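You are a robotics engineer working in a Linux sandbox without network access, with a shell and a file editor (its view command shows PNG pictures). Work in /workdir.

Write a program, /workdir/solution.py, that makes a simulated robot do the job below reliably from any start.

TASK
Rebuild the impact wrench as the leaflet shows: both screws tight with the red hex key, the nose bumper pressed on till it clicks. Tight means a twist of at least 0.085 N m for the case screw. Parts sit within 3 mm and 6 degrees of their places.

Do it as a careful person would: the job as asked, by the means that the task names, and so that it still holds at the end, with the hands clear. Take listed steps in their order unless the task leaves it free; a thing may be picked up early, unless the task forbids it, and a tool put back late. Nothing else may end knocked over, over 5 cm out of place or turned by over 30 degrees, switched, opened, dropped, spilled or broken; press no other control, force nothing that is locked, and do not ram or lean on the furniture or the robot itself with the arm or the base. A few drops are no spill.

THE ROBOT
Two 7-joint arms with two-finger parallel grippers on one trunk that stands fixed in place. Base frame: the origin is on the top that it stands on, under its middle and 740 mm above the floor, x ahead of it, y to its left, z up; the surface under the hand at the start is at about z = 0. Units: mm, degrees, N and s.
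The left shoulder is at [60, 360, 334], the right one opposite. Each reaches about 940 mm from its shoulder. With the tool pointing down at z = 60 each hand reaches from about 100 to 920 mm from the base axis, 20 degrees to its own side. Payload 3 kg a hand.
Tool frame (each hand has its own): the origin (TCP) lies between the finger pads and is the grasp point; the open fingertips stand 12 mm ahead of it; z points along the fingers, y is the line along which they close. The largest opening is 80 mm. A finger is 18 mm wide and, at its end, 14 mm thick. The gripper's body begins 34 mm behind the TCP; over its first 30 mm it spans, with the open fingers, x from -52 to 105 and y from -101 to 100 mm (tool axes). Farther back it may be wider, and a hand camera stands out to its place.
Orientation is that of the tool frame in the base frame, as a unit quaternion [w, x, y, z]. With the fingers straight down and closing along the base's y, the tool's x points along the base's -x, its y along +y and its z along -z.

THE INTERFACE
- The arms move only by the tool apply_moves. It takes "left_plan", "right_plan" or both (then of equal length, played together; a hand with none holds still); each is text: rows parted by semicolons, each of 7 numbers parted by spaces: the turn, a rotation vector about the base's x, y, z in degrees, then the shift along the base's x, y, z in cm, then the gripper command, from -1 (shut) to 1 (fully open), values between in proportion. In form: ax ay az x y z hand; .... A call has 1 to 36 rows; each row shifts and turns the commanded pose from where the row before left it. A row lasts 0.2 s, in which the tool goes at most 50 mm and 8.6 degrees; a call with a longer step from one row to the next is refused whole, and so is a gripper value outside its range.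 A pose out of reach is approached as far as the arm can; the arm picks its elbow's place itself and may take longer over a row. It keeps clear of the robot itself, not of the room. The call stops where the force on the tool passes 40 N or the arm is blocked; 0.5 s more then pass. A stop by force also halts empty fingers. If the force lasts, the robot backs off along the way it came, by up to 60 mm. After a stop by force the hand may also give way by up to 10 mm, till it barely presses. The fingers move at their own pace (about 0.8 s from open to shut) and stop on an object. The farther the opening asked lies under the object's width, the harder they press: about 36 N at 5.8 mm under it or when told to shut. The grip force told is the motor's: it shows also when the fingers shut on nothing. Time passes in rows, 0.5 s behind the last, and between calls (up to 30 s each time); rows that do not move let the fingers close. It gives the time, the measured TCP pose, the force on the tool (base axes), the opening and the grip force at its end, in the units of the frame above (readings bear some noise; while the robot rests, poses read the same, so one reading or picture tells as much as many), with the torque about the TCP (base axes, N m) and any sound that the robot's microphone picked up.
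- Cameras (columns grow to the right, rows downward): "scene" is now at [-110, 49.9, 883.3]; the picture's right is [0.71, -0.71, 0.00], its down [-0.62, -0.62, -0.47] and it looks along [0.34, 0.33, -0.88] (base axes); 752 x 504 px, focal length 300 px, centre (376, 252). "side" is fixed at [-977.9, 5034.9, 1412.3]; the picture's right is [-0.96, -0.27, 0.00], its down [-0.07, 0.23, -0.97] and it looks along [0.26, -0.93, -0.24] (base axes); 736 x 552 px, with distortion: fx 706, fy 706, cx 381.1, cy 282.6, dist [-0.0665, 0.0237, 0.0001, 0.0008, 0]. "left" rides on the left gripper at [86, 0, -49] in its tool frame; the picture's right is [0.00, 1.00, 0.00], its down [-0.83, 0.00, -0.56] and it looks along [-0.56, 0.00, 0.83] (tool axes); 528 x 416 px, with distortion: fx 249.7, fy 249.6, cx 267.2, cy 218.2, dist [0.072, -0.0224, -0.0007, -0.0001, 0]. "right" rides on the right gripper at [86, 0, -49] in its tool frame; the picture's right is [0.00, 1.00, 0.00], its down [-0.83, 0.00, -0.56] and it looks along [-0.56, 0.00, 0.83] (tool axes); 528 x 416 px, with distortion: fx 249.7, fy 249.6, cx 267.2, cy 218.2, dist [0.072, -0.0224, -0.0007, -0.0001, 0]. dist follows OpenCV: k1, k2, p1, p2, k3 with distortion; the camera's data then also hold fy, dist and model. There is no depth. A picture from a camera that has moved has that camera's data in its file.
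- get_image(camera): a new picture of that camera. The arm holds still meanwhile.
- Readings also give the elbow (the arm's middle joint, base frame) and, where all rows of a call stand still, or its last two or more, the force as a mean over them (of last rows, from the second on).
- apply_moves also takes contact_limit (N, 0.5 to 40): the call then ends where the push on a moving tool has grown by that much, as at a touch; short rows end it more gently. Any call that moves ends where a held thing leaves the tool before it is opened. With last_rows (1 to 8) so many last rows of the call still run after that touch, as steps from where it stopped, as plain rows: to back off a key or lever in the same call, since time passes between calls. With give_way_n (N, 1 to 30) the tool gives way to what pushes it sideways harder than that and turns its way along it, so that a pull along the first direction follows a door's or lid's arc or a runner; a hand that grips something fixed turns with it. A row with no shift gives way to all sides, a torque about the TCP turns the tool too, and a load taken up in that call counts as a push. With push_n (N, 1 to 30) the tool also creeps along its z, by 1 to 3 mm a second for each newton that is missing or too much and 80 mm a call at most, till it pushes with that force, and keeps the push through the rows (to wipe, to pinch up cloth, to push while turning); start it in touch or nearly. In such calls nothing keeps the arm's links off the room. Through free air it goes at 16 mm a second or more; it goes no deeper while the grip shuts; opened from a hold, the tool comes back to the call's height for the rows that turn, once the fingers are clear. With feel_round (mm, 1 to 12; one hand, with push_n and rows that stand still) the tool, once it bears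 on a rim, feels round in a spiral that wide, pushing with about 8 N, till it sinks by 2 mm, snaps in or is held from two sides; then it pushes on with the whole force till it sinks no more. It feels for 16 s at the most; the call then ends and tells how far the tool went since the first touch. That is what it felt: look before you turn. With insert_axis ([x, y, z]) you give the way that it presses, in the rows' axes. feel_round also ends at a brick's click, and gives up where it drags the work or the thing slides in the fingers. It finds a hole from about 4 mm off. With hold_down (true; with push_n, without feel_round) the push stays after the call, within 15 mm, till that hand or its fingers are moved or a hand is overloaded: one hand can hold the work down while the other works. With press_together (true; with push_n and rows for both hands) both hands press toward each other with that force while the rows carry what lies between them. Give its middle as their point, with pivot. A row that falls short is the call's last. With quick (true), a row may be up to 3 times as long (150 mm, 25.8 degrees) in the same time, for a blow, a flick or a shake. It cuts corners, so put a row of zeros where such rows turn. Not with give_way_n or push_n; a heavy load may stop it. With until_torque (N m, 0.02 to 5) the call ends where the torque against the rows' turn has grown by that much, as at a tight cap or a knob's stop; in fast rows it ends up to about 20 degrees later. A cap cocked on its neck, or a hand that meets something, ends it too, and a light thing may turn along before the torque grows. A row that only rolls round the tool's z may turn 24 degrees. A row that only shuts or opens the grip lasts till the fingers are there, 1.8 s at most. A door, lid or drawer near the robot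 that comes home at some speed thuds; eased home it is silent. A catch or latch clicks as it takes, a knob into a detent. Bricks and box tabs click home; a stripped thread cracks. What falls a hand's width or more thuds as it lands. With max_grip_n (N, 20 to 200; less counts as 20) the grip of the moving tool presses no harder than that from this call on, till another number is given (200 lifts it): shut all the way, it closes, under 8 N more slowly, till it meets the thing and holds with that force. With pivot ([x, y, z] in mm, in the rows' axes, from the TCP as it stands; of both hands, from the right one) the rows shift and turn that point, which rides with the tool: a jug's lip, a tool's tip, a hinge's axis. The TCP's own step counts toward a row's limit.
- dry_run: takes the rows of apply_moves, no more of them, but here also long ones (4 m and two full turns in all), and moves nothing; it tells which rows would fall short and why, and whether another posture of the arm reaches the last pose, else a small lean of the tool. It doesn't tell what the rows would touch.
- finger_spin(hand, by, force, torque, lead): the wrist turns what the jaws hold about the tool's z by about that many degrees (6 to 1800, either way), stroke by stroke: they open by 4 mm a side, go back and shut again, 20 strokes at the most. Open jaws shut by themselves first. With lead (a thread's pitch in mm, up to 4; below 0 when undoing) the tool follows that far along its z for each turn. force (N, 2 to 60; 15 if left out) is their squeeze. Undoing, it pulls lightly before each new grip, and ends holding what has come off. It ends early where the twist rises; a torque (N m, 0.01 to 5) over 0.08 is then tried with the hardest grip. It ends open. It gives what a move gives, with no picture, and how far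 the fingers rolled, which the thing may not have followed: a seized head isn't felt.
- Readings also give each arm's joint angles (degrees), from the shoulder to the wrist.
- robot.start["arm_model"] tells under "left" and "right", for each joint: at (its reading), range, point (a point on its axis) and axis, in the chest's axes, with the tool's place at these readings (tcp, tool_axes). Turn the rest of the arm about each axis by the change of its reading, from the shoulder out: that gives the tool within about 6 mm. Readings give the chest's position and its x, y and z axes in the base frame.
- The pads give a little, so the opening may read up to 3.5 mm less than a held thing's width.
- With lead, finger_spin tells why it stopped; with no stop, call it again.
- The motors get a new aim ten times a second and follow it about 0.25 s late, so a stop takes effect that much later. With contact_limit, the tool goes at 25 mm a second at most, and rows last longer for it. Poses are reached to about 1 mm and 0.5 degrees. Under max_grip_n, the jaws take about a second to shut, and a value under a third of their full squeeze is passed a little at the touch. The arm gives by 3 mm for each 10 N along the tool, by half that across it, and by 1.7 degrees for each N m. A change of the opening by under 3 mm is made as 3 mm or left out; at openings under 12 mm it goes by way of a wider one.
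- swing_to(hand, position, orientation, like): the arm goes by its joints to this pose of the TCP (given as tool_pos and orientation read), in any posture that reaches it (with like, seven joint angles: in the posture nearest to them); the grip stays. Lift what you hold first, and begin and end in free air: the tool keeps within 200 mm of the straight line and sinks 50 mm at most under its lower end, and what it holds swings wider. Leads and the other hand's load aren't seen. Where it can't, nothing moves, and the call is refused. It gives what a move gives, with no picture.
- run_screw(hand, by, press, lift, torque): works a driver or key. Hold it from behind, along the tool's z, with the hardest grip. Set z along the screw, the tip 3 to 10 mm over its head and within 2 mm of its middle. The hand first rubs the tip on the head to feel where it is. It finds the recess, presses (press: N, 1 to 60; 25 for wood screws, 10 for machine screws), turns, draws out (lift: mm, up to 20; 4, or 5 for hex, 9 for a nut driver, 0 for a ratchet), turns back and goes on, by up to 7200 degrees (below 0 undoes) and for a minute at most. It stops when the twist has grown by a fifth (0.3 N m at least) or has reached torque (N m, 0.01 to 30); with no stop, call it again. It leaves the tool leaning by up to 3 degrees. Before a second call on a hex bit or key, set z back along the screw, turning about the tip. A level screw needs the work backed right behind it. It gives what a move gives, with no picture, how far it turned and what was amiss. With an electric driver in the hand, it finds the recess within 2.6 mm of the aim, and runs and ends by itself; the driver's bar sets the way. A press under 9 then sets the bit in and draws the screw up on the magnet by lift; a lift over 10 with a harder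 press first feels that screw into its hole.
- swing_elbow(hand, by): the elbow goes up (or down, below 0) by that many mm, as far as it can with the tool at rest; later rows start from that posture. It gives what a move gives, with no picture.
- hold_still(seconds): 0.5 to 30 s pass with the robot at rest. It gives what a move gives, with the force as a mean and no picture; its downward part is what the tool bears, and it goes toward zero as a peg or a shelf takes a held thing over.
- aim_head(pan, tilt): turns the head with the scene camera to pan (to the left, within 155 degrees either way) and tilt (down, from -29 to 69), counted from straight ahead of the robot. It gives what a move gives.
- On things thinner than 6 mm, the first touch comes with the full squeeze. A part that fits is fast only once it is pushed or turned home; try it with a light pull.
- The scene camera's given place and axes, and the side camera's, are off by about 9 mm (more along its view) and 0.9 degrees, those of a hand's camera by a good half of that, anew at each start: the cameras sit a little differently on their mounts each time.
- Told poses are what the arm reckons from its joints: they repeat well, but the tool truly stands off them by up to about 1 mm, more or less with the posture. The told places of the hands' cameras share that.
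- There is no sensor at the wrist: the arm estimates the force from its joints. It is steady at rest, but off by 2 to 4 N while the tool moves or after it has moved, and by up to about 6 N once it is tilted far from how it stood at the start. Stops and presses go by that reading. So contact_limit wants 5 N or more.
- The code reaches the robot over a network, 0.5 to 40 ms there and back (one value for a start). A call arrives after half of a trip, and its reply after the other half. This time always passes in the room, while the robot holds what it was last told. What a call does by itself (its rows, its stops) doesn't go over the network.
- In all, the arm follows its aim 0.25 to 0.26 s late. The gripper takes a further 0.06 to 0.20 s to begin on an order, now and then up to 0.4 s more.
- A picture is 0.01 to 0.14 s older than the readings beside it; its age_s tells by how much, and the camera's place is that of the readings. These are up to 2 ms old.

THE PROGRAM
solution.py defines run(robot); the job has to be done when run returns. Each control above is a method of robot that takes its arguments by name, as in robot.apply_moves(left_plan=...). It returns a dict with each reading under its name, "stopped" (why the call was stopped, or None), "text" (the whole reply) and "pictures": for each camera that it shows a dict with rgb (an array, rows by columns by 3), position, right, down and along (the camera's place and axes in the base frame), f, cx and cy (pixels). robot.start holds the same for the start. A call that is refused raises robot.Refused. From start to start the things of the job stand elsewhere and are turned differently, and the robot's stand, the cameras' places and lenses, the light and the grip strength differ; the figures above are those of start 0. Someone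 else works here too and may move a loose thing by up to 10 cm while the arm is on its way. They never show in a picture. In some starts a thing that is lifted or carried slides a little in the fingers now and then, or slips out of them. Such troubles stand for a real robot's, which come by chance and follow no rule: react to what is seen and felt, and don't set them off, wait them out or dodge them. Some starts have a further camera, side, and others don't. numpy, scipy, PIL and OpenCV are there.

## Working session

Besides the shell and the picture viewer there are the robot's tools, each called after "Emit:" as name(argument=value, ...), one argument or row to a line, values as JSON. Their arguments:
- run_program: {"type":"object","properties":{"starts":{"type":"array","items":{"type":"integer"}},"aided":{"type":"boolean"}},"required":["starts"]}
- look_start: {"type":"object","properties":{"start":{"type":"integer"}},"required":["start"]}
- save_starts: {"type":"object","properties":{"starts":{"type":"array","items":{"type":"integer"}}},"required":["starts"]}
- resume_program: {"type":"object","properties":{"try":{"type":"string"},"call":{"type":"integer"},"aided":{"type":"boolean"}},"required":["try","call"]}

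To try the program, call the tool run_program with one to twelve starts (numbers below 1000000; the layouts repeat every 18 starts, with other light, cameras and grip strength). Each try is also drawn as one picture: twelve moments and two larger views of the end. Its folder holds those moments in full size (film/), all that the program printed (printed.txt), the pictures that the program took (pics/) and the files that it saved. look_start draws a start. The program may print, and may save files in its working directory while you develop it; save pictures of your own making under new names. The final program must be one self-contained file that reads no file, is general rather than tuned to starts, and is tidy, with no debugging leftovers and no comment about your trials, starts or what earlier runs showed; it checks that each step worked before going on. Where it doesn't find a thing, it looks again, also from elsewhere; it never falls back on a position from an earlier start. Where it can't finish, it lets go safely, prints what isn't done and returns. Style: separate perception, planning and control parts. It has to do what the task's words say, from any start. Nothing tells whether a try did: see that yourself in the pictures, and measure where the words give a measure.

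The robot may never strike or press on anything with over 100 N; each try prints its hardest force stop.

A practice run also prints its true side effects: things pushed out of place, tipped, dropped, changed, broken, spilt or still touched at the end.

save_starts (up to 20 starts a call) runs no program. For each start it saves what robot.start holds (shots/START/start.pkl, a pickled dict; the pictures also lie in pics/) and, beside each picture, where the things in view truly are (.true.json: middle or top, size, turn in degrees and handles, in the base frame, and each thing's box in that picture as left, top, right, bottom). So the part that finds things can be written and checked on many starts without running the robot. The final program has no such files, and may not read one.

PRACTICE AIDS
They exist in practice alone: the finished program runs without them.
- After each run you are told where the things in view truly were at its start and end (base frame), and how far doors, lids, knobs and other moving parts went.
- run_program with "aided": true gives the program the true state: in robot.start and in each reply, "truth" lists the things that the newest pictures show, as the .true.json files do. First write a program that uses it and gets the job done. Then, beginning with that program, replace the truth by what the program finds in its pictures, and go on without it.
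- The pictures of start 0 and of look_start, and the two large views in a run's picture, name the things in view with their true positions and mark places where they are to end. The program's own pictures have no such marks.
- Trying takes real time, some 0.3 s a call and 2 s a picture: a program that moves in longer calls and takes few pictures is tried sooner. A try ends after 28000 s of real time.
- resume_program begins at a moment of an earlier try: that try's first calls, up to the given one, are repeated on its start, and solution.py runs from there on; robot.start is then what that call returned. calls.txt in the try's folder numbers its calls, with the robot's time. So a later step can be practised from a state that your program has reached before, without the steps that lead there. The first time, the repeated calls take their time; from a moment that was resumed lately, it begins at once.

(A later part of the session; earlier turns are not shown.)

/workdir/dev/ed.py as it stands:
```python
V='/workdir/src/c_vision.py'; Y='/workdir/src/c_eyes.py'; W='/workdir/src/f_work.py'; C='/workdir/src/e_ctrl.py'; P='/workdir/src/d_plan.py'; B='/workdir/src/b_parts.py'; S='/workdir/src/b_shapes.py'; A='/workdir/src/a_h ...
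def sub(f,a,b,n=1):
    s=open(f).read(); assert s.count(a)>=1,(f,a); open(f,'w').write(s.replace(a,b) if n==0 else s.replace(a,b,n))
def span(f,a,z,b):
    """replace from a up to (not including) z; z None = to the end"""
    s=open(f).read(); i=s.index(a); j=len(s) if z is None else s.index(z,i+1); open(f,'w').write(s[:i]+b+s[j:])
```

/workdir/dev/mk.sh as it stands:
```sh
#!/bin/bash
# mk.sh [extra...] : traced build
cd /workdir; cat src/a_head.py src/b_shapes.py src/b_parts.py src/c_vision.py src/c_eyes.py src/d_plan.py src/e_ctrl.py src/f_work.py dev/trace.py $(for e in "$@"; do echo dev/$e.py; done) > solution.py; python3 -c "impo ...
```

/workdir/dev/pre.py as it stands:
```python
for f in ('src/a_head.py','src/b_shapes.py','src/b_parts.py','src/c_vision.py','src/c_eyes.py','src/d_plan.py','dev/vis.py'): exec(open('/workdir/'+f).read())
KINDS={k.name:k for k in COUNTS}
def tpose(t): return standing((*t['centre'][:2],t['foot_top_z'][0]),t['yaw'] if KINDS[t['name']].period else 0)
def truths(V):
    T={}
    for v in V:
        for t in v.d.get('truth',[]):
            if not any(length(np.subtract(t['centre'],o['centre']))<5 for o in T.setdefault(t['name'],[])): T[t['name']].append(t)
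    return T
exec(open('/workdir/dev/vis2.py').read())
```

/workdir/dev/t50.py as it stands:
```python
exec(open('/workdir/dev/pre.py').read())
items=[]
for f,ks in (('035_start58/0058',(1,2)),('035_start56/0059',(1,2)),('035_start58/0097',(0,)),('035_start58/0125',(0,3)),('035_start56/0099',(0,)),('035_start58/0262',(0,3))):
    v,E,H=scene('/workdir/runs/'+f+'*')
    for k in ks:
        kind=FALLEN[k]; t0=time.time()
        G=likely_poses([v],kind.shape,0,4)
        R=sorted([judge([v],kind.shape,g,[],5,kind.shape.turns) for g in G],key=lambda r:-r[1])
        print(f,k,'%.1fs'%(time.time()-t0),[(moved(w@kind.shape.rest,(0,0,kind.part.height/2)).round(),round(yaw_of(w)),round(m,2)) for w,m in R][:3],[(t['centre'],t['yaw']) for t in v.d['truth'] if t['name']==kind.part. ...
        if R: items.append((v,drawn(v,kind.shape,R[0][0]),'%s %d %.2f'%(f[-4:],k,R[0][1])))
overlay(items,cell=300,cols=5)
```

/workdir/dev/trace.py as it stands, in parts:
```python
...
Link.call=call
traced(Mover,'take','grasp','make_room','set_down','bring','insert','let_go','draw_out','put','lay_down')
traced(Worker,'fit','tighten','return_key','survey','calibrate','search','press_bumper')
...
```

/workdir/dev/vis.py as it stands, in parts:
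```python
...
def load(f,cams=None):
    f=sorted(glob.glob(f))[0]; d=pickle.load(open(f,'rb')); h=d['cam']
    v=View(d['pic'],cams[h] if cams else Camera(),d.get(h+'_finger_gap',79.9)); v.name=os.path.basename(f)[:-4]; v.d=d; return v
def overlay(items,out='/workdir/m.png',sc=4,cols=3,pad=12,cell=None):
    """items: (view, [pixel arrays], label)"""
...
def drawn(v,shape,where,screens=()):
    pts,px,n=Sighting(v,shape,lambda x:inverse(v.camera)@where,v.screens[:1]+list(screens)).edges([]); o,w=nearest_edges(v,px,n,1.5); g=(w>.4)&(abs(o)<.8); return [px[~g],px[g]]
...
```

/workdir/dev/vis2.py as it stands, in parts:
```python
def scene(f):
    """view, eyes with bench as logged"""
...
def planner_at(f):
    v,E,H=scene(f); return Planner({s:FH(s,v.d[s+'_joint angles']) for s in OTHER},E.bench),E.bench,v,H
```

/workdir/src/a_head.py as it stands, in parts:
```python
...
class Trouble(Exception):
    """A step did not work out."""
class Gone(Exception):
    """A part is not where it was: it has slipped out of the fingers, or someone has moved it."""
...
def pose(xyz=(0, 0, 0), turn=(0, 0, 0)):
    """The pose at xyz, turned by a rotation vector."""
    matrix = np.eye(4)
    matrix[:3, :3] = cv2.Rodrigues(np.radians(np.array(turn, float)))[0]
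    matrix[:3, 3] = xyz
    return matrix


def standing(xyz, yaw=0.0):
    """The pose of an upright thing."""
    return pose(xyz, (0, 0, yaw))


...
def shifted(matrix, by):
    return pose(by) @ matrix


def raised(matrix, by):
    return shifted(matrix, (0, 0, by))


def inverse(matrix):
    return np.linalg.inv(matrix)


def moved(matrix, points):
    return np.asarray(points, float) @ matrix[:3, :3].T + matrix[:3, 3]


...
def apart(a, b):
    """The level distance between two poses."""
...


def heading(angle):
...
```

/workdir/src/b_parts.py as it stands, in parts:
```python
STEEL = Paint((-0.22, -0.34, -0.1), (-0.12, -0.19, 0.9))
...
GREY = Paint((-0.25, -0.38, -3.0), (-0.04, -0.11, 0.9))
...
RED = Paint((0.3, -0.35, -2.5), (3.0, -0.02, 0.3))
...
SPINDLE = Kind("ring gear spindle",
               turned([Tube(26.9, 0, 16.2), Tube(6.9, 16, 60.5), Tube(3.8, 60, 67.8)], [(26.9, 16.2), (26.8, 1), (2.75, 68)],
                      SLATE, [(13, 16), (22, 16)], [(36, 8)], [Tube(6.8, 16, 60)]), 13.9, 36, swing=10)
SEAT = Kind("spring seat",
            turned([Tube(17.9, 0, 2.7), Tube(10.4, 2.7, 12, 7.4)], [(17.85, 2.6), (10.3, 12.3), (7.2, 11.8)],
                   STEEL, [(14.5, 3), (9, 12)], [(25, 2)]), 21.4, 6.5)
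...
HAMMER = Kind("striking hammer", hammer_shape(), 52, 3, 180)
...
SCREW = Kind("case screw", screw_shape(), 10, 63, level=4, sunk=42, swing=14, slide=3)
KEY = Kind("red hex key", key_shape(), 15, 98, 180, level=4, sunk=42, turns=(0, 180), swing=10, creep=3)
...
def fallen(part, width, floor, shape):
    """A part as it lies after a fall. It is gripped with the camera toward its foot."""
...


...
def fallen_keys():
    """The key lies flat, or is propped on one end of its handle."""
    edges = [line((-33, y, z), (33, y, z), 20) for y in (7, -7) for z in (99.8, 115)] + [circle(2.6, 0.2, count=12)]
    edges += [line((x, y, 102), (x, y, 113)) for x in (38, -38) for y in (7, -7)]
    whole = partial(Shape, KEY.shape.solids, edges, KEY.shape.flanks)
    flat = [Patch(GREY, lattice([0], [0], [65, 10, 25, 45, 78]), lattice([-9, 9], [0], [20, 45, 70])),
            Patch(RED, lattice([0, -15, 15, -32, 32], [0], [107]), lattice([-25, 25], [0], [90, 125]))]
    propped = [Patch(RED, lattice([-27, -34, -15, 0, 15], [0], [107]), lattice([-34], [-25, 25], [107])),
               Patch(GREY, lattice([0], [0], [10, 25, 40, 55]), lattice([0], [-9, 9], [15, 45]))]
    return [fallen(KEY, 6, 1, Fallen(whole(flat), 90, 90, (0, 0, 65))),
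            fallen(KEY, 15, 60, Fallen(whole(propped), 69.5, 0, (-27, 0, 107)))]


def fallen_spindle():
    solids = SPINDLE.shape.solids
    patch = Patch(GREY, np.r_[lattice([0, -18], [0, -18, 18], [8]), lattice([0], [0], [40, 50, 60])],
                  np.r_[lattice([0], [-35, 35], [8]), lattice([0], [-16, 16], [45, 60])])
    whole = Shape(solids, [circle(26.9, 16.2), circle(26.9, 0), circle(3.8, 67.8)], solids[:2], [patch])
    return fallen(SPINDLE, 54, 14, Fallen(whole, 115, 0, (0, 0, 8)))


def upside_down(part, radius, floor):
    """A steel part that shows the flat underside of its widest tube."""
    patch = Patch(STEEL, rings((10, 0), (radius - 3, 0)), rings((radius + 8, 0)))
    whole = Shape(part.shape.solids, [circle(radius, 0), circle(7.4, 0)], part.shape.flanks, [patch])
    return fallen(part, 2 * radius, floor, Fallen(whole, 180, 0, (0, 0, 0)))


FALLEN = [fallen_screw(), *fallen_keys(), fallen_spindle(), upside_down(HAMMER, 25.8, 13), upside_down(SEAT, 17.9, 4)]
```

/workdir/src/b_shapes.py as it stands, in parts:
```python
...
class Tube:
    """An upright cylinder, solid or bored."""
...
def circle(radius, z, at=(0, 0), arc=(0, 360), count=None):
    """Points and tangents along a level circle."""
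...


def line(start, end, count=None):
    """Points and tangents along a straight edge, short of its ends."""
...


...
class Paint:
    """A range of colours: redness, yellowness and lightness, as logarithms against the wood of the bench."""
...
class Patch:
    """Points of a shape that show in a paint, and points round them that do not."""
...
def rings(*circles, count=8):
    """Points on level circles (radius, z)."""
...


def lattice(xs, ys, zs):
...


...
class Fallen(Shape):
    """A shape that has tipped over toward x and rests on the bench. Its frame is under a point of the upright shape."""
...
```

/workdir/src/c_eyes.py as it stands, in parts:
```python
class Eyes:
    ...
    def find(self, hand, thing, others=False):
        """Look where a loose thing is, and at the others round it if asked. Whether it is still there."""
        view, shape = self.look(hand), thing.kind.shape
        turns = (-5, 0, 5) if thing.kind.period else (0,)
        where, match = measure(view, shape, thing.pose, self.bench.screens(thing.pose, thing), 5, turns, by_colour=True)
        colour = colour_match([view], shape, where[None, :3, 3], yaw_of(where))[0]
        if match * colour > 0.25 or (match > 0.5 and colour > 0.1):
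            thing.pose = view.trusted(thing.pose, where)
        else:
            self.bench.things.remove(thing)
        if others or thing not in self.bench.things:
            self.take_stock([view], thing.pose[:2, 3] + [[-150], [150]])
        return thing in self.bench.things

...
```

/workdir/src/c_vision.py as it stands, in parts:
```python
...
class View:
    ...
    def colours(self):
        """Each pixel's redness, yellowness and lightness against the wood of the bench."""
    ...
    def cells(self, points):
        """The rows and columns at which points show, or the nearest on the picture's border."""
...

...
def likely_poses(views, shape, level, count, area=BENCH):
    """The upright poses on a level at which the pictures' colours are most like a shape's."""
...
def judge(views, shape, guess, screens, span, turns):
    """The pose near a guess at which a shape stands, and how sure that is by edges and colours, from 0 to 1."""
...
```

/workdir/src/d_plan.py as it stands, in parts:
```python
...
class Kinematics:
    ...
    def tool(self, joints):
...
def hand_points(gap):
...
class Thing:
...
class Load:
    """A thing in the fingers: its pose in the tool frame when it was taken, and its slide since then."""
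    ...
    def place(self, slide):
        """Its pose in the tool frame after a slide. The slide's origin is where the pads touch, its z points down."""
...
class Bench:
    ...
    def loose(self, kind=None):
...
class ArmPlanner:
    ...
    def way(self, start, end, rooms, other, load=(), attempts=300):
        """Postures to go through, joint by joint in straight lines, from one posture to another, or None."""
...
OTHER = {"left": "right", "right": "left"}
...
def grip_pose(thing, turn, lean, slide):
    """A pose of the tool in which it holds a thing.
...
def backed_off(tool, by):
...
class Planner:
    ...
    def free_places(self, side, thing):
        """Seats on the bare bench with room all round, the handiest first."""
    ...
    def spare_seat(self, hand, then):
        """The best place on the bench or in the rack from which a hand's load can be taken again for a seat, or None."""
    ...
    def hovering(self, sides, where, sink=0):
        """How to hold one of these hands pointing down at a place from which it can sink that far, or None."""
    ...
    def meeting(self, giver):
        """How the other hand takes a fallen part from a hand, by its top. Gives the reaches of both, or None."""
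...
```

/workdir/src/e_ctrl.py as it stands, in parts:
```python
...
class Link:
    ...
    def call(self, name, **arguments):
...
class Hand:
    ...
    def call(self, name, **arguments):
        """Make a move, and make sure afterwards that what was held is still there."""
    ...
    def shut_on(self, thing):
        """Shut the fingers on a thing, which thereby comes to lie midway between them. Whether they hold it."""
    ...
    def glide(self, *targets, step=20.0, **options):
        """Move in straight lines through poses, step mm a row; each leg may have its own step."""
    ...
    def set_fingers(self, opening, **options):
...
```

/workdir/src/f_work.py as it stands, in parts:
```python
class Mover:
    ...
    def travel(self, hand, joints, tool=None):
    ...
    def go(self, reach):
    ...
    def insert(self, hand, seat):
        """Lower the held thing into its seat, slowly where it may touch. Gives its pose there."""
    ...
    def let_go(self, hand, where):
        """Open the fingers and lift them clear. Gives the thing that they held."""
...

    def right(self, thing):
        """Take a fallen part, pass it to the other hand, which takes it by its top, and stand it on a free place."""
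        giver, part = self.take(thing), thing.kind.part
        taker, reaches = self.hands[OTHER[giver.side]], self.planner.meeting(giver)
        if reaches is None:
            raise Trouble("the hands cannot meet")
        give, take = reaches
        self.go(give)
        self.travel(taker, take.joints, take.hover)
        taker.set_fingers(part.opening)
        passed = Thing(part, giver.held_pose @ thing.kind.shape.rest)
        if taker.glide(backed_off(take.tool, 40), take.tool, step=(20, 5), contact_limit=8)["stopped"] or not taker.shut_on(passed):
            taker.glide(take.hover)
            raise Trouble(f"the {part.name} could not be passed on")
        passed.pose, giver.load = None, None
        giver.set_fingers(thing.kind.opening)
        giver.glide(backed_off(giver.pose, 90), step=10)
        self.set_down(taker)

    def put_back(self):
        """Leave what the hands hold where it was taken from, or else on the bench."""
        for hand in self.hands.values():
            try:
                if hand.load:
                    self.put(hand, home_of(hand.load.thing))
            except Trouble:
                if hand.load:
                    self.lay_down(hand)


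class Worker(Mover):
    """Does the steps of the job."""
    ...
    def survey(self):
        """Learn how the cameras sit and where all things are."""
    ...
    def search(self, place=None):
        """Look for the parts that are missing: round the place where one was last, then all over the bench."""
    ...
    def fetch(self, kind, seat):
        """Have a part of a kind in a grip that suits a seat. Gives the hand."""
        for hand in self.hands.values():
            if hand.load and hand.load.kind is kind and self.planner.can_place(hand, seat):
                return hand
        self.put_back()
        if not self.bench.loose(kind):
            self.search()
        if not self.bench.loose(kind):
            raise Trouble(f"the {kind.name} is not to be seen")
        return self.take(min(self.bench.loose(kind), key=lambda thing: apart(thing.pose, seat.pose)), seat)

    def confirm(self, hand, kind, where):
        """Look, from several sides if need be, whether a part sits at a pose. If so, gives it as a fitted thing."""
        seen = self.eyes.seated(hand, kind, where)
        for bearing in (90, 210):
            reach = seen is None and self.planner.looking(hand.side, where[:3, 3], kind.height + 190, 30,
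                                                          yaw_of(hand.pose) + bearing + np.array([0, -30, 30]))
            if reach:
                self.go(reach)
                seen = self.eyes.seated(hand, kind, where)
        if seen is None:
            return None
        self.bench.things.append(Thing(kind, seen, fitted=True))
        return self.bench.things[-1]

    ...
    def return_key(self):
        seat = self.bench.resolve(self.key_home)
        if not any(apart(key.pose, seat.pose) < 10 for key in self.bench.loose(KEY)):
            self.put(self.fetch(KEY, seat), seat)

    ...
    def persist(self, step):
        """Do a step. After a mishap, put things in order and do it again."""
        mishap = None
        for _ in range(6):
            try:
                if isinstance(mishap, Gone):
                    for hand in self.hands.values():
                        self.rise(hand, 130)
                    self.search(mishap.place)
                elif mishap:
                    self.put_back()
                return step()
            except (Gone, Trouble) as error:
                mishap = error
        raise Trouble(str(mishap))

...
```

```bash
cd /workdir && cat > dev/e1.py <<'E'
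exec(open('/workdir/dev/ed.py').read())
sub(Y,"if match * colour > 0.25 or (match > 0.5 and colour > 0.1):","if match * (0.5 + colour) > 0.38:")
sub(B,"patch = Patch(STEEL, rings((10, 0), (radius - 3, 0)), rings((radius + 8, 0)))","patch = Patch(GREY, rings((10, 0), (radius - 3, 0)), rings((radius + 8, 0)))")
sub(B,"[circle(radius, 0), circle(7.4, 0)], part.shape.flanks","[circle(radius, 0.6), circle(7.4, 0.4)], part.shape.flanks")
span(W,"    def right(self, thing):","    def put_back(self):",'''    def pass_over(self, giver):
        """Hand a fallen part to the other hand, which takes it by its top. Gives that hand and a seat for the part."""
        kind, taker, reaches = giver.load.kind, self.hands[OTHER[giver.side]], self.planner.meeting(giver)
        if reaches is None:
            raise Trouble("the hands cannot meet")
        give, take = reaches
        self.go(give)
        self.travel(taker, take.joints, take.hover)
        taker.set_fingers(kind.part.opening)
        passed = Thing(kind.part, giver.held_pose @ kind.shape.rest)
        stopped = taker.glide(backed_off(take.tool, 40), take.tool, step=(20, 5), contact_limit=8)["stopped"]
        seat = not stopped and taker.shut_on(passed) and self.planner.spare_seat(taker, None)
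        if not seat:
            taker.load = None
            taker.set_fingers(kind.part.opening)
            taker.glide(take.hover)
            raise Trouble(f"the {kind.name} could not be passed on")
        passed.pose, giver.load = seat.pose, None
        giver.set_fingers(kind.opening)
        giver.glide(backed_off(giver.pose, 90), step=10)
        return taker, seat

    def stand_up(self, thing):
        """Stand a fallen part on a free place. It has to be found anew, as it may be turned any way."""
        taker, seat = self.pass_over(self.take(thing))
        raise Gone(self.let_go(taker, self.insert(taker, seat)).kind, seat.pose)

''')
span(W,"        if not self.bench.loose(kind):\n            raise Trouble(f\"the {kind.name} is not","    def confirm(",'''        thing = min(self.bench.loose(kind), key=lambda thing: apart(thing.pose, seat.pose), default=None)
        if thing is None:
            raise Trouble(f"the {kind.name} is not to be seen")
        if thing.kind is not kind:
            self.stand_up(thing)
        return self.take(thing, seat)

''')
sub(W,"for _ in range(6):\n            try:\n                if isinstance(mishap","for _ in range(8):\n            try:\n                if isinstance(mishap")
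sub(W,"if not any(apart(key.pose, seat.pose) < 10 for key in self.bench.loose(KEY)):","if not any(key.kind is KEY and apart(key.pose, seat.pose) < 10 for key in self.bench.loose()):")
sub(T,"'put','lay_down')","'put','lay_down','pass_over','stand_up')")
E
python3 dev/e1.py; cat > dev/t54.py <<'E'
exec(open('/workdir/dev/pre.py').read())
items=[]
for f,k in (('035_start58/0058',1),('035_start56/0059',2)):
    v,E,H=scene('/workdir/runs/'+f+'*'); kind=FALLEN[k]
    G=likely_poses([v],kind.shape,0,4)
    R=sorted([judge([v],kind.shape,g,[],5,kind.shape.turns) for g in G],key=lambda r:-r[1])
    print([(t['centre'],t['yaw'],t['tilt']) for t in v.d['truth'] if t['name']==KEY.name], moved(R[0][0]@kind.shape.rest,(0,0,57.2)),R[0][1])
    items.append((v,drawn(v,kind.shape,R[0][0]),f[-4:]))
overlay(items,cell=600,cols=2)
E
python3 dev/t54.py
```

```text
[([506.0, 559.0, 8.0], -177.0, 90)] [505.99 559.     7.3 ] 0.5058094754083252
[([334.0, 391.0, 23.0], 180.0, 69)] [327.95 389.41  22.53] 0.4589130190337442
```

View /workdir/m.png

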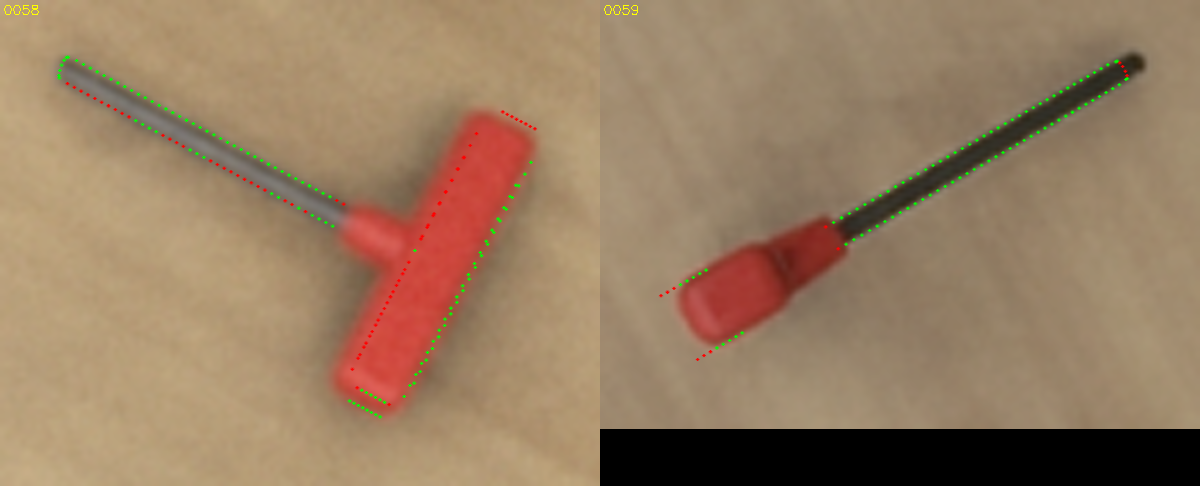

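```bash
cd /workdir && cat > dev/e2.py <<'E'
exec(open('/workdir/dev/ed.py').read())
span(B,"    edges = [line((-33, y, z), (33, y, z), 20) for y in (7, -7)","    flat = [",'''    neck = Tube(5.6, 83, 96)
    edges = [line((-31, y, z), (31, y, z), 20) for y in (6, -6) for z in (98, 115)] + [circle(2.6, 0.2, count=16)]
    edges += [line((x, y, 101), (x, y, 112)) for x in (37, -37) for y in (6.8, -6.8)] + [circle(4.5, 82, count=16)]
    edges += [line((x, -4, z), (x, 4, z)) for x in (37, -37) for z in (98.5, 114.5)]
    whole = partial(Shape, [*KEY.shape.solids, neck], edges, [*KEY.shape.flanks, neck])
''')
E
python3 dev/e2.py; python3 dev/t54.py; python3 dev/t50.py | cut -c1-220 | sed 's/np.float64//g; s/array//g' | head -5;  python3 dev/t54.py >/dev/null
```

```text
[([506.0, 559.0, 8.0], -177.0, 90)] [505.92 559.4    7.3 ] 0.5894716705074827
[([334.0, 391.0, 23.0], 180.0, 69)] [333.15 389.42  22.53] 0.4609304720372872
035_start58/0058 1 0.6s [(([506., 559.,   7.]), -87, (0.59)), (([504., 598.,   7.]), 93, (0.12)), (([213., 335.,   7.]), -2, (0.02))] [([506.0, 559.0, 8.0], -177.0)]
035_start58/0058 2 0.1s [(([500., 554.,  23.]), -96, (0.41)), (([476., 294.,  23.]), 29, (0.01))] [([506.0, 559.0, 8.0], -177.0)]
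035_start56/0059 1 0.7s [(([441., 656.,   7.]), 175, (0.08)), (([244., 655.,   7.]), -179, (0.07)), (([517.,  45.,   7.]), 106, (0.06))] [([334.0, 391.0, 23.0], 180.0)]
035_start56/0059 2 0.1s [(([333., 389.,  23.]), -180, (0.46)), (([577.,  76.,  23.]), 126, (0.09))] [([334.0, 391.0, 23.0], 180.0)]
035_start58/0097 0 0.3s [(([ 383., -353.,    4.]), -88, (0.64)), (([ 253., -169.,    4.]), 90, (0.3)), (([ 253., -124.,    4.]), 89, (0.3))] [([384.0, -352.0, 4.0], -6.0), ([3
```

View /workdir/m.png

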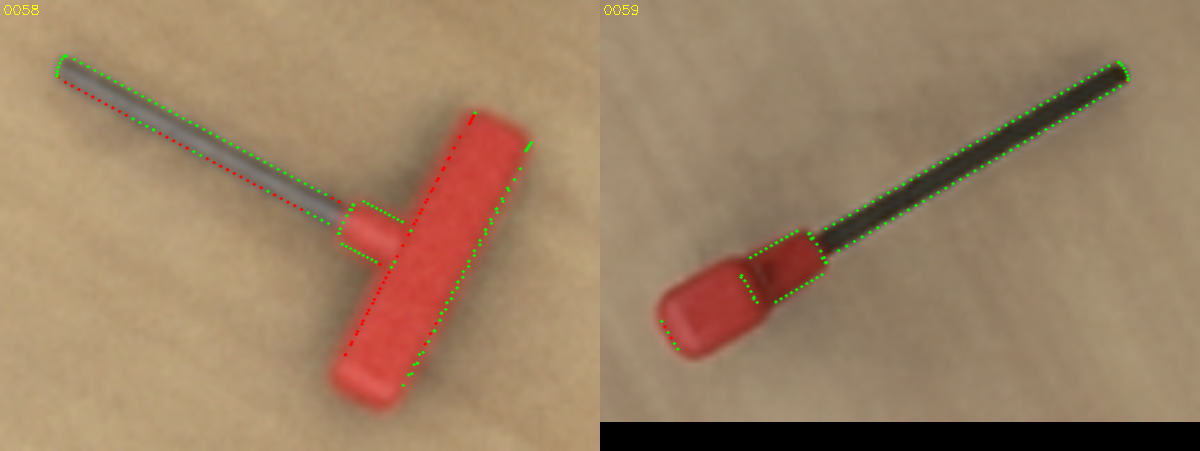

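```bash
cd /workdir && cat > dev/e2.py <<'E'
exec(open('/workdir/dev/ed.py').read())
span(B,"    neck = Tube(5.6, 83, 96)","def fallen_spindle",'''    neck = Tube(5.6, 83, 96)
    edges = [line((-31, y, z), (31, y, z), 20) for y in (6, -6) for z in (97, 115)] + [circle(2.6, 0.2, count=16)]
    edges += [line((x, y, 101), (x, y, 112)) for x in (37.4, -37.4) for y in (7.1, -7.1)] + [circle(4.5, 82, count=16)]
    edges += [line((x, -4, z), (x, 4, z)) for x in (37.4, -37.4) for z in (98.5, 114.5)]
    whole = partial(Shape, [*KEY.shape.solids, neck], edges, [*KEY.shape.flanks, neck])
    flat = Patch(RED, np.r_[lattice([0, -15, 15, -32, 32], [0], [107]), lattice([0], [0], [85, 90])],
                 np.r_[lattice([-25, 25], [0], [90, 123]), lattice([0], [0], [123])])
    propped = Patch(RED, np.r_[lattice([-27, -34, -10, 15], [0], [107]), lattice([0], [0], [85, 88, 92])],
                    np.r_[lattice([-34], [-14, 14], [107]), lattice([0], [-12, 12], [85])])
    return [fallen(KEY, 6, 1, Fallen(whole([flat]), 90, 90, (0, 0, 65), range(-6, 7, 2))),
            fallen(KEY, 15, 60, Fallen(whole([propped]), 69.5, 0, (-27, 0, 107), range(-20, 21, 2)))]


''')
E
python3 dev/e2.py; python3 dev/t54.py; python3 dev/t50.py | cut -c1-220 | sed 's/np.float64//g; s/array//g' | head -4
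```

```text
[([506.0, 559.0, 8.0], -177.0, 90)] [460.36 505.47   7.3 ] 0.05240896117678058
[([334.0, 391.0, 23.0], 180.0, 69)] [257.71 401.53  22.53] 0.17838877541202675
035_start58/0058 1 0.1s [(([460., 505.,   7.]), 22, (0.05))] [([506.0, 559.0, 8.0], -177.0)]
035_start58/0058 2 0.1s [(([441., 498.,  23.]), 23, (0.15))] [([506.0, 559.0, 8.0], -177.0)]
035_start56/0059 1 0.1s [(([244., 393.,   7.]), -17, (0.05))] [([334.0, 391.0, 23.0], 180.0)]
035_start56/0059 2 0.1s [(([258., 402.,  23.]), -14, (0.18))] [([334.0, 391.0, 23.0], 180.0)]
```

```bash
cd /workdir && cat > dev/e2.py <<'E'
exec(open('/workdir/dev/ed.py').read())
span(B,"    flat = Patch(RED","def fallen_spindle",'''    flat = [Patch(DULL, lattice([0], [0], [65, 10, 25, 45, 78]), lattice([-10, 10], [0], [20, 45, 70])),
            Patch(RED, lattice([0, -15, 15, -32, 32], [0], [107]), lattice([-25, 25], [0], [88, 125]))]
    propped = [Patch(RED, lattice([-27, -34, -15, 0, 15], [0], [107]), lattice([-34], [-25, 25], [107])),
               Patch(DULL, lattice([0], [0], [10, 25, 40, 55]), lattice([0], [-10, 10], [15, 45]))]
    return [fallen(KEY, 6, 1, Fallen(whole(flat), 90, 90, (0, 0, 65))),
            fallen(KEY, 15, 60, Fallen(whole(propped), 69.5, 0, (-27, 0, 107)))]


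''')
sub(B,"PAPER = ","DULL = Paint((-0.25, -0.38, -3.0), (0.03, -0.02, -0.35))\nPAPER = ")
E
python3 dev/e2.py; cat >> dev/t54.py <<'E'
for (v,_,n),k in zip(items,(1,2)):
    kind=FALLEN[k]; w=max([judge([v],kind.shape,g,[],5,kind.shape.turns) for g in likely_poses([v],kind.shape,0,4)],key=lambda r:r[1])[0]
    p=[p for p in kind.shape.patches if p.paint is DULL][0]
    print(v.colours[v.cells(moved(w,p.inside))].mean(0).round(2),v.colours[v.cells(moved(w,p.outside))].min(0).round(2))
E
python3 dev/t54.py; python3 dev/t50.py | cut -c1-220 | sed 's/np.float64//g; s/array//g' | head -4
```

```text
[([506.0, 559.0, 8.0], -177.0, 90)] [505.79 559.52   7.3 ] 0.6207169169306668
[([334.0, 391.0, 23.0], 180.0, 69)] [333.34 389.47  22.53] 0.7263821088770182
[-0.1  -0.23 -0.42] [ 0.02  0.01 -0.31]
[-0.07 -0.02 -1.29] [ 0.02 -0.01 -0.23]
035_start58/0058 1 0.6s [(([506., 560.,   7.]), -88, (0.62)), (([533., 331.,   7.]), 152, (0.11)), (([534., 484.,   7.]), 128, (0.06))] [([506.0, 559.0, 8.0], -177.0)]
035_start58/0058 2 0.1s [(([500., 555.,  23.]), -95, (0.35)), (([536., 282.,  23.]), 125, (0.03))] [([506.0, 559.0, 8.0], -177.0)]
035_start56/0059 1 0.6s [(([327., 389.,   7.]), -180, (0.16)), (([ 86., 439.,   7.]), -40, (0.07)), (([444., 656.,   7.]), 176, (0.07))] [([334.0, 391.0, 23.0], 180.0)]
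035_start56/0059 2 0.1s [(([333., 389.,  23.]), -180, (0.73)), (([574.,  74.,  23.]), 121, (0.09))] [([334.0, 391.0, 23.0], 180.0)]
```

```bash
cd /workdir && cat > dev/x_fall.py <<'E'

import traceback
def run(robot):
    w=Worker(robot); w.survey(); rng=np.random.default_rng(int(abs(w.bench.loose(HAMMER)[0].pose[1,3])))
    def truth(k): return [(t['centre'],t['tilt']) for t in w.link.readings.get('truth',[]) if t['name']==k.name]
    def drop(k):
        thing=[t for t in w.bench.loose(k) if t.kind is k][0]; hand=w.take(thing)
        for seat in w.planner.free_places(hand.side,thing)[::-1]:
            reach=w.planner.hovering([hand.side],raised(seat.pose,k.floor+12+120))
            if reach: break
        w.go(reach); d=heading(rng.uniform(0,360))
        hand.glide(shifted(hand.pose,-70*d)); hand.load=None
        rows='; '.join('0 0 0 %.2f %.2f 0 %.2f'%(3*d[0],3*d[1],np.clip((k.width+6)/40-1,-1,1)) for _ in range(5))
        w.link.call('apply_moves',**{hand.side+'_plan':rows}); hand.opening=k.width+6
        w.search(hand.pose)
    def flip(k):
        hand=w.take(w.bench.loose(k)[0]); f=[f for f in FALLEN if f.part is k][0]
        hand.load=Load(Thing(f,hand.load.thing.pose),hand.load.taken)
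        taker,seat=w.pass_over(hand); _aim=w.eyes.aim; w.eyes.aim=lambda h,g,l:g@h.load.grip
        w.let_go(taker,w.insert(taker,seat)); w.eyes.aim=_aim; w.search(seat.pose)
    def recover(k):
        def step():
            for t in w.bench.loose(k):
                if t.kind is not k: w.stand_up(t)
        w.persist(step)
    for f,k in TESTS(drop,flip,recover):
        try: f(k); print('#%d'%STATE['n'],f.__name__,k.name,'->',[t.kind.name for t in w.bench.loose(k)],truth(k))
        except Exception as e: print(f.__name__,k.name,'FAILED',traceback.format_exc()[-400:]); w.put_back()
TESTS=lambda drop,flip,recover:[(drop,SCREW),(recover,SCREW),(drop,SCREW),(drop,KEY),(recover,KEY),(drop,SPINDLE),(recover,SPINDLE),(flip,HAMMER),(recover,HAMMER),(flip,SEAT),(recover,SEAT)]
E
cat > dev/t55.py <<'E'
exec(open('/workdir/dev/pre.py').read())
P,B,v,H=planner_at('/workdir/runs/035_start58/0058*')
for kind in FALLEN:
  for side in OTHER:
    th=Thing(kind,standing((400,0,0),30)); grip=inverse(th.pose)@grip_pose(th,0,0,kind.slide)
    g=P.hands[side]; g.load=Load(th,inverse(grip)); t0=time.time(); r=P.meeting(g)
    if r:
        held=inverse(kind.shape.rest)@grip; part=r[0].tool@inverse(held); tg=inverse(part)@r[1].tool
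        d=KDTree(moved(held,hand_points(kind.opening))).query(moved(tg,hand_points(kind.part.opening)))[0].min()
        print(kind.name,side,'%.1fs'%(time.time()-t0),'gap %.1f'%d,'cost',round(r[0].cost),round(r[1].cost),r[0].tool[:3,2].round(1),r[1].tool[:3,2].round(1),r[1].tool[:3,3].round())
    else: print(kind.name,side,None)
E
python3 dev/t55.py
```

```text
fallen case screw left 0.5s gap 18.2 cost 8 18 [ 0.  -0.3 -0.9] [ 0.   0.9 -0.3] [480.   0. 300.]
fallen case screw right 0.5s gap 18.2 cost 26 8 [-0.7  0.7 -0.3] [ 0.  -0.3 -0.9] [380.   0. 300.]
fallen red hex key left 0.9s gap 6.2 cost 9 18 [ 0.  -0.3 -0.9] [ 0.   0.9 -0.3] [480.   0. 300.]
fallen red hex key right 0.8s gap 6.2 cost 24 8 [-0.7  0.7 -0.2] [ 0.  -0.3 -0.9] [380.   0. 300.]
fallen red hex key left 0.4s gap 2.2 cost 14 43 [-0.7 -0.5 -0.6] [ 0.   0.3 -0.9] [380.   0. 300.]
fallen red hex key right 0.4s gap 2.2 cost 22 43 [-0.7  0.5 -0.6] [ 0.  -0.3 -0.9] [380.   0. 300.]
fallen ring gear spindle left 0.8s gap 21.8 cost 25 9 [ 0.  -1.   0.1] [ 0.   0.3 -0.9] [480.   0. 300.]
fallen ring gear spindle right 0.9s gap 21.8 cost 28 8 [-0.6  0.7  0.2] [ 0.  -0.3 -0.9] [380.   0. 300.]
fallen striking hammer left 0.5s gap 35.3 cost 24 25 [-0. -1.  0.] [0. 1. 0.] [480.   0. 300.]
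fallen striking hammer right 0.5s gap 35.3 cost 33 25 [ 0.  1. -0.] [ 0. -1.  0.] [480.   0. 300.]
fallen spring seat left 0.5s gap 19.5 cost 23 25 [ 0. -1. -0.] [0. 1. 0.] [480.   0. 300.]
fallen spring seat right 0.5s gap 19.5 cost 33 25 [-0.  1.  0.] [ 0. -1.  0.] [480.   0. 300.]
```

```bash
cd /workdir && bash dev/mk.sh x_fall
```

```text
(no output)
```

Emit:
run_program(
  starts=[56,58],
  aided=true,
)

```text
start 56: the program ran to its end; ended at 971 s after 485 calls; force stops 0; side effects: none; picture: runs/036_start56/film.png
truly, at the start (base frame, mm): planet gear middle [488.0, 207.0, 5.0], turned 170.0 degrees; planet gear middle [204.0, -68.0, 5.0], turned -76.0 degrees; planet gear middle [524.0, 251.0, 5.0], turned -5.0 degrees; ring gear spindle middle [336.0, 144.0, 34.0], turned -145.0 degrees; spring seat middle [157.0, 127.0, 6.0], turned 157.0 degrees; hammer spring middle [102.0, 217.0, 11.0], turned -16.0 degrees; striking hammer middle [296.0, 279.0, 13.0], turned 177.0 degrees; square drive anvil middle [506.0, 84.0, 25.0], turned 147.0 degrees; thrust washer middle [290.0, -125.0, 14.0], turned -90.0 degrees; hammer case middle [379.0, -139.0, 46.0], turned -172.0 degrees; nose bumper middle [349.0, -284.0, 6.0], turned -13.0 degrees; leaflet middle [648.0, -86.0, 133.0], turned -91.0 degrees; red hex key middle [225.0, -310.0, 62.0], turned 0.0 degrees
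truly, at the end (base frame, mm): planet gear middle [488.0, 207.0, 5.0], turned 170.0 degrees; planet gear middle [204.0, -68.0, 5.0], turned -76.0 degrees; planet gear middle [524.0, 251.0, 5.0], turned -5.0 degrees; ring gear spindle middle [417.0, -397.0, 34.0], turned 170.0 degrees; spring seat middle [441.0, 461.0, 12.0], turned -41.0 degrees; hammer spring middle [102.0, 217.0, 11.0], turned -16.0 degrees; striking hammer middle [350.0, 210.0, 13.0], turned -90.0 degrees; square drive anvil middle [506.0, 84.0, 25.0], turned 147.0 degrees; thrust washer middle [290.0, -125.0, 14.0], turned -90.0 degrees; hammer case middle [379.0, -139.0, 46.0], turned -172.0 degrees; case screw middle [419.0, 448.0, 4.0], turned -37.0 degrees; case screw middle [225.0, -236.0, 40.0], turned 72.0 degrees; nose bumper middle [349.0, -284.0, 6.0], turned -13.0 degrees
#57 drop case screw -> ['case screw', 'fallen case screw'] [([225.0, -185.0, 40.0], 0), ([436.0, 416.0, 4.0], 88)]
t129 #76 Trouble the fallen case screw could not be passed on
t199 #131 Gone the case screw does not stay where it is meant to be
#137 recover case screw -> ['case screw', 'case screw'] [([225.0, -185.0, 40.0], 0), ([225.0, -236.0, 40.0], 2)]
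#160 drop case screw -> ['case screw', 'fallen case screw'] [([419.0, 448.0, 4.0], 88), ([225.0, -236.0, 40.0], 2)]
#229 drop red hex key -> [] []
#229 recover red hex key -> [] []
#296 drop ring gear spindle -> ['ring gear spindle'] []
#296 recover ring gear spindle -> ['ring gear spindle'] []
#382 flip striking hammer -> ['fallen striking hammer'] []
t818 #418 Gone the striking hammer does not stay where it is meant to be
#470 recover striking hammer -> ['striking hammer'] []
t971 #485 Gone the fallen spring seat does not stay where it is meant to be
flip spring seat FAILED     ~~~~~~~~~~^^^^^^
  File "solution.py", line 1738, in swing
    reply = self.call("swing_to", hand=self.side, position=end[:3, 3].tolist(),
                      orientation=[float(v) for v in (w, x, y, z)], like=[float(q) for q in joints])
  File "solution.py", line 1674, in call
    raise Gone(load.kind, self.pose)
<run_path>.Gone: the fallen spring seat does not stay where it is meant to be

#485 recover spring seat -> [] [([441.0, 457.0, 14.0], 119)]

start 58: the program ran to its end; ended at 544 s after 313 calls; force stops 0; side effects: none; picture: runs/036_start58/film.png
truly, at the start (base frame, mm): planet gear middle [342.0, -67.0, 5.0], turned -78.0 degrees; planet gear middle [267.0, 423.0, 5.0], turned 43.0 degrees; planet gear middle [375.0, 253.0, 5.0], turned -38.0 degrees; ring gear spindle middle [180.0, 171.0, 34.0], turned 32.0 degrees; spring seat middle [395.0, 355.0, 6.0], turned 111.0 degrees; hammer spring middle [207.0, 336.0, 11.0], turned 138.0 degrees; striking hammer middle [295.0, 260.0, 13.0], turned -59.0 degrees; square drive anvil middle [457.0, 284.0, 25.0], turned 90.0 degrees; thrust washer middle [290.0, -25.0, 14.0], turned -90.0 degrees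; hammer case middle [404.0, -173.0, 46.0], turned -146.0 degrees; case screw middle [225.0, -85.0, 40.0], turned -90.0 degrees; nose bumper middle [416.0, -25.0, 6.0], turned -149.0 degrees; leaflet middle [609.0, 131.0, 133.0], turned -89.0 degrees; red hex key middle [225.0, -210.0, 62.0], turned 0.0 degrees
truly, at the end (base frame, mm): planet gear middle [342.0, -67.0, 5.0], turned -78.0 degrees; planet gear middle [267.0, 423.0, 5.0], turned 43.0 degrees; planet gear middle [375.0, 253.0, 5.0], turned -38.0 degrees; ring gear spindle middle [509.0, -314.0, 34.0], turned 32.0 degrees; spring seat middle [385.0, -4.0, 6.0], turned 12.0 degrees; hammer spring middle [207.0, 336.0, 11.0], turned 138.0 degrees; striking hammer middle [411.0, -450.0, 13.0], turned 121.0 degrees; square drive anvil middle [457.0, 284.0, 25.0], turned 90.0 degrees; thrust washer middle [290.0, -25.0, 14.0], turned -90.0 degrees; hammer case middle [404.0, -173.0, 46.0], turned -146.0 degrees; case screw middle [224.0, -85.0, 40.0], turned -45.0 degrees; case screw middle [483.0, 489.0, 4.0], turned -52.0 degrees; nose bumper middle [417.0, -26.0, 6.0], turned -149.0 degrees; leaflet middle [609.0, 131.0, 133.0], turned -89.0 degrees; red hex key middle [225.0, -136.0, 62.0], turned -180.0 degrees
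#57 drop case screw -> ['case screw', 'fallen case screw'] [([421.0, 521.0, 4.0], 88), ([225.0, -135.0, 40.0], 0)]
t163 #91 Gone the case screw does not stay where it is meant to be
#96 recover case screw -> ['case screw', 'case screw'] [([224.0, -85.0, 40.0], 0), ([225.0, -135.0, 40.0], 0)]
#117 drop case screw -> ['case screw', 'fallen case screw'] [([224.0, -85.0, 40.0], 0), ([483.0, 489.0, 4.0], 88)]
#138 drop red hex key -> ['fallen red hex key'] [([499.0, -392.0, 8.0], 90)]
t308 #178 Gone the red hex key does not stay where it is meant to be
#185 recover red hex key -> ['red hex key'] [([225.0, -136.0, 62.0], 1)]
#202 drop ring gear spindle -> ['ring gear spindle'] [([509.0, -314.0, 34.0], 0)]
#202 recover ring gear spindle -> ['ring gear spindle'] [([509.0, -314.0, 34.0], 0)]
#250 flip striking hammer -> ['fallen striking hammer'] [([350.0, -331.0, 13.0], 180)]
t516 #294 Gone the striking hammer does not stay where it is meant to be
#297 recover striking hammer -> ['striking hammer'] [([411.0, -450.0, 13.0], 0)]
t544 #313 Gone the fallen spring seat does not stay where it is meant to be
flip spring seat FAILED     ~~~~~~~~~~^^^^^^
  File "solution.py", line 1738, in swing
    reply = self.call("swing_to", hand=self.side, position=end[:3, 3].tolist(),
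                      orientation=[float(v) for v in (w, x, y, z)], like=[float(q) for q in joints])
  File "solution.py", line 1674, in call
    raise Gone(load.kind, self.pose)
<run_path>.Gone: the fallen spring seat does not stay where it is meant to be

#313 recover spring seat -> [] [([385.0, -4.0, 6.0], 0)]
```

```bash
cd /workdir && grep -n "" runs/036_start56/log.txt | awk -F: '$1>0' | sed -n '/pass_over/,+22p' | head -30 | cut -c1-230; ls runs/036_start56 | sed -n '/^01[6-9]/p;/^02[0-3]/p' | tr '\n' ' '
```

```text
103: 111.2    > pass_over left
104: 113.7      #69 swing l <480.1 39.7 298.7 y-89.9 t18.2> F [-0.4 -1.2 -0.9] gap 3.1  dq3 
105: 116.4      #70 swing r <533.5 -605.7 325.3 y41.3 t44.7> F [ 0.7 -0.7  0.5] gap 80.1  dq0 
106: 118.4      #71 swing r <479.3 -103.1 337.5 y90.0 t70.0> F [ 0.5 -0.7 -0.5] gap 80.1  dq0 
107: 119.9      #72 apply r <479.6 -103.4 337.5 y89.9 t70.0> F [ 0.5  0.5 -0.9] gap 25.7   
108: 125.0      #73 apply r <479.9 0.5 299.9 y89.9 t70.1> F [ 0.1  0.  -1. ] gap 25.7 {'contact_limit': 8}  
109: 126.3      #74 apply r <479.9 0.4 299.9 y89.9 t70.1> F [ 0.1  0.  -1. ] gap 8.6   
110: 127.7      #75 apply r <479.9 0.4 299.9 y89.9 t70.1> F [ 0.1  0.  -1. ] gap 25.7   
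111: 129.4      #76 apply r <480.1 -103.0 338.0 y90.2 t69.9> F [ 1.3  0.1 -1.2] gap 25.7   
112: 129.4      !! pass_over Trouble('the fallen case screw could not be passed on')
113: 129.4    !! stand_up Trouble('the fallen case screw could not be passed on')
114: 129.4  > put left seat<437.3 415.9 0.0 y-6.0 t0.0>
115: 129.4    > insert left seat<437.3 415.9 0.0 y-6.0 t0.0>
116: 129.4      > bring left seat<437.3 415.9 0.0 y-6.0 t0.0>
117: 130.4        #77 swing r <480.0 -102.3 388.2 y90.2 t69.8> F [ 0.5 -0.7 -1.1] gap 25.7  dq0 
118: 131.9        #78 swing r <549.2 -574.4 268.9 y44.0 t43.8> F [ 0.9 -1.4 -1.5] gap 25.7  dq1 
119: 133.6        #79 swing r <144.1 -903.9 368.4 y-17.9 t23.3> F [ 0.6 -0.8 -0.6] gap 25.7  dq3 
120: 134.4        #80 swing r <145.5 -904.1 317.9 y-17.5 t23.0> F [ 1.  -0.1  0.4] gap 25.7  dq4 
121: 137.4        #81 swing l <437.5 416.7 109.3 y-5.7 t0.2> F [-0.9 -1.9  0. ] gap 3.1  dq21 
122: 137.4      < bring <437.3 415.9 0.0 y-6.0 t0.0>
123: 137.4      > aim left <437.3 415.9 0.0 y-6.0 t0.0> None
124: 137.4        grip m0.83 [-0.  -0.1 -0.1  0.   0.1 -0.5] 
125: 137.4      < aim <437.7 415.9 12.9 y-6.3 t0.2>
159: 156.6    > pass_over left
160: 159.7      #104 swing l <479.9 40.5 298.3 y-90.0 t18.3> F [-2.2  0.3 -2.3] gap 3.1  dq7 
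161: 160.6      #105 swing r <144.5 -903.2 368.2 y-17.6 t22.8> F [ 1.5 -0.3  0.9] gap 25.7  dq1 
162: 162.2      #106 swing r <543.7 -580.5 256.3 y44.7 t43.9> F [-0.7 -2.  -1.3] gap 25.7  dq0 
163: 164.0      #107 swing r <479.7 -103.2 337.6 y90.0 t70.1> F [ 0.4  0.2 -2.1] gap 25.7  dq0 
164: 164.9      #108 apply r <479.9 -103.6 337.6 y90.1 t70.1> F [ 0.5  0.2 -2.1] gap 25.7   
165: 170.0      #109 apply r <479.4 0.3 299.5 y90.1 t70.1> F [ 0.1 -0.3 -1.2] gap 25.7 {'contact_limit': 8}  
0160_search.pkl 0165_find_key.pkl 0167_find_key.pkl 0181_search.pkl 0183_search.pkl 0185_search.pkl 0187_search.pkl 0189_search.pkl 0197_search.pkl 0199_search.pkl 0201_search.pkl 0203_search.pkl 0209_search.pkl 0211_search.pkl 0213_search.pkl 0215_search.pkl 0222_search.pkl 0224_search.pkl 0226_search.pkl 0229_search.pkl 0232_find_spindle.pkl 0234_find_spindle.pkl 
```

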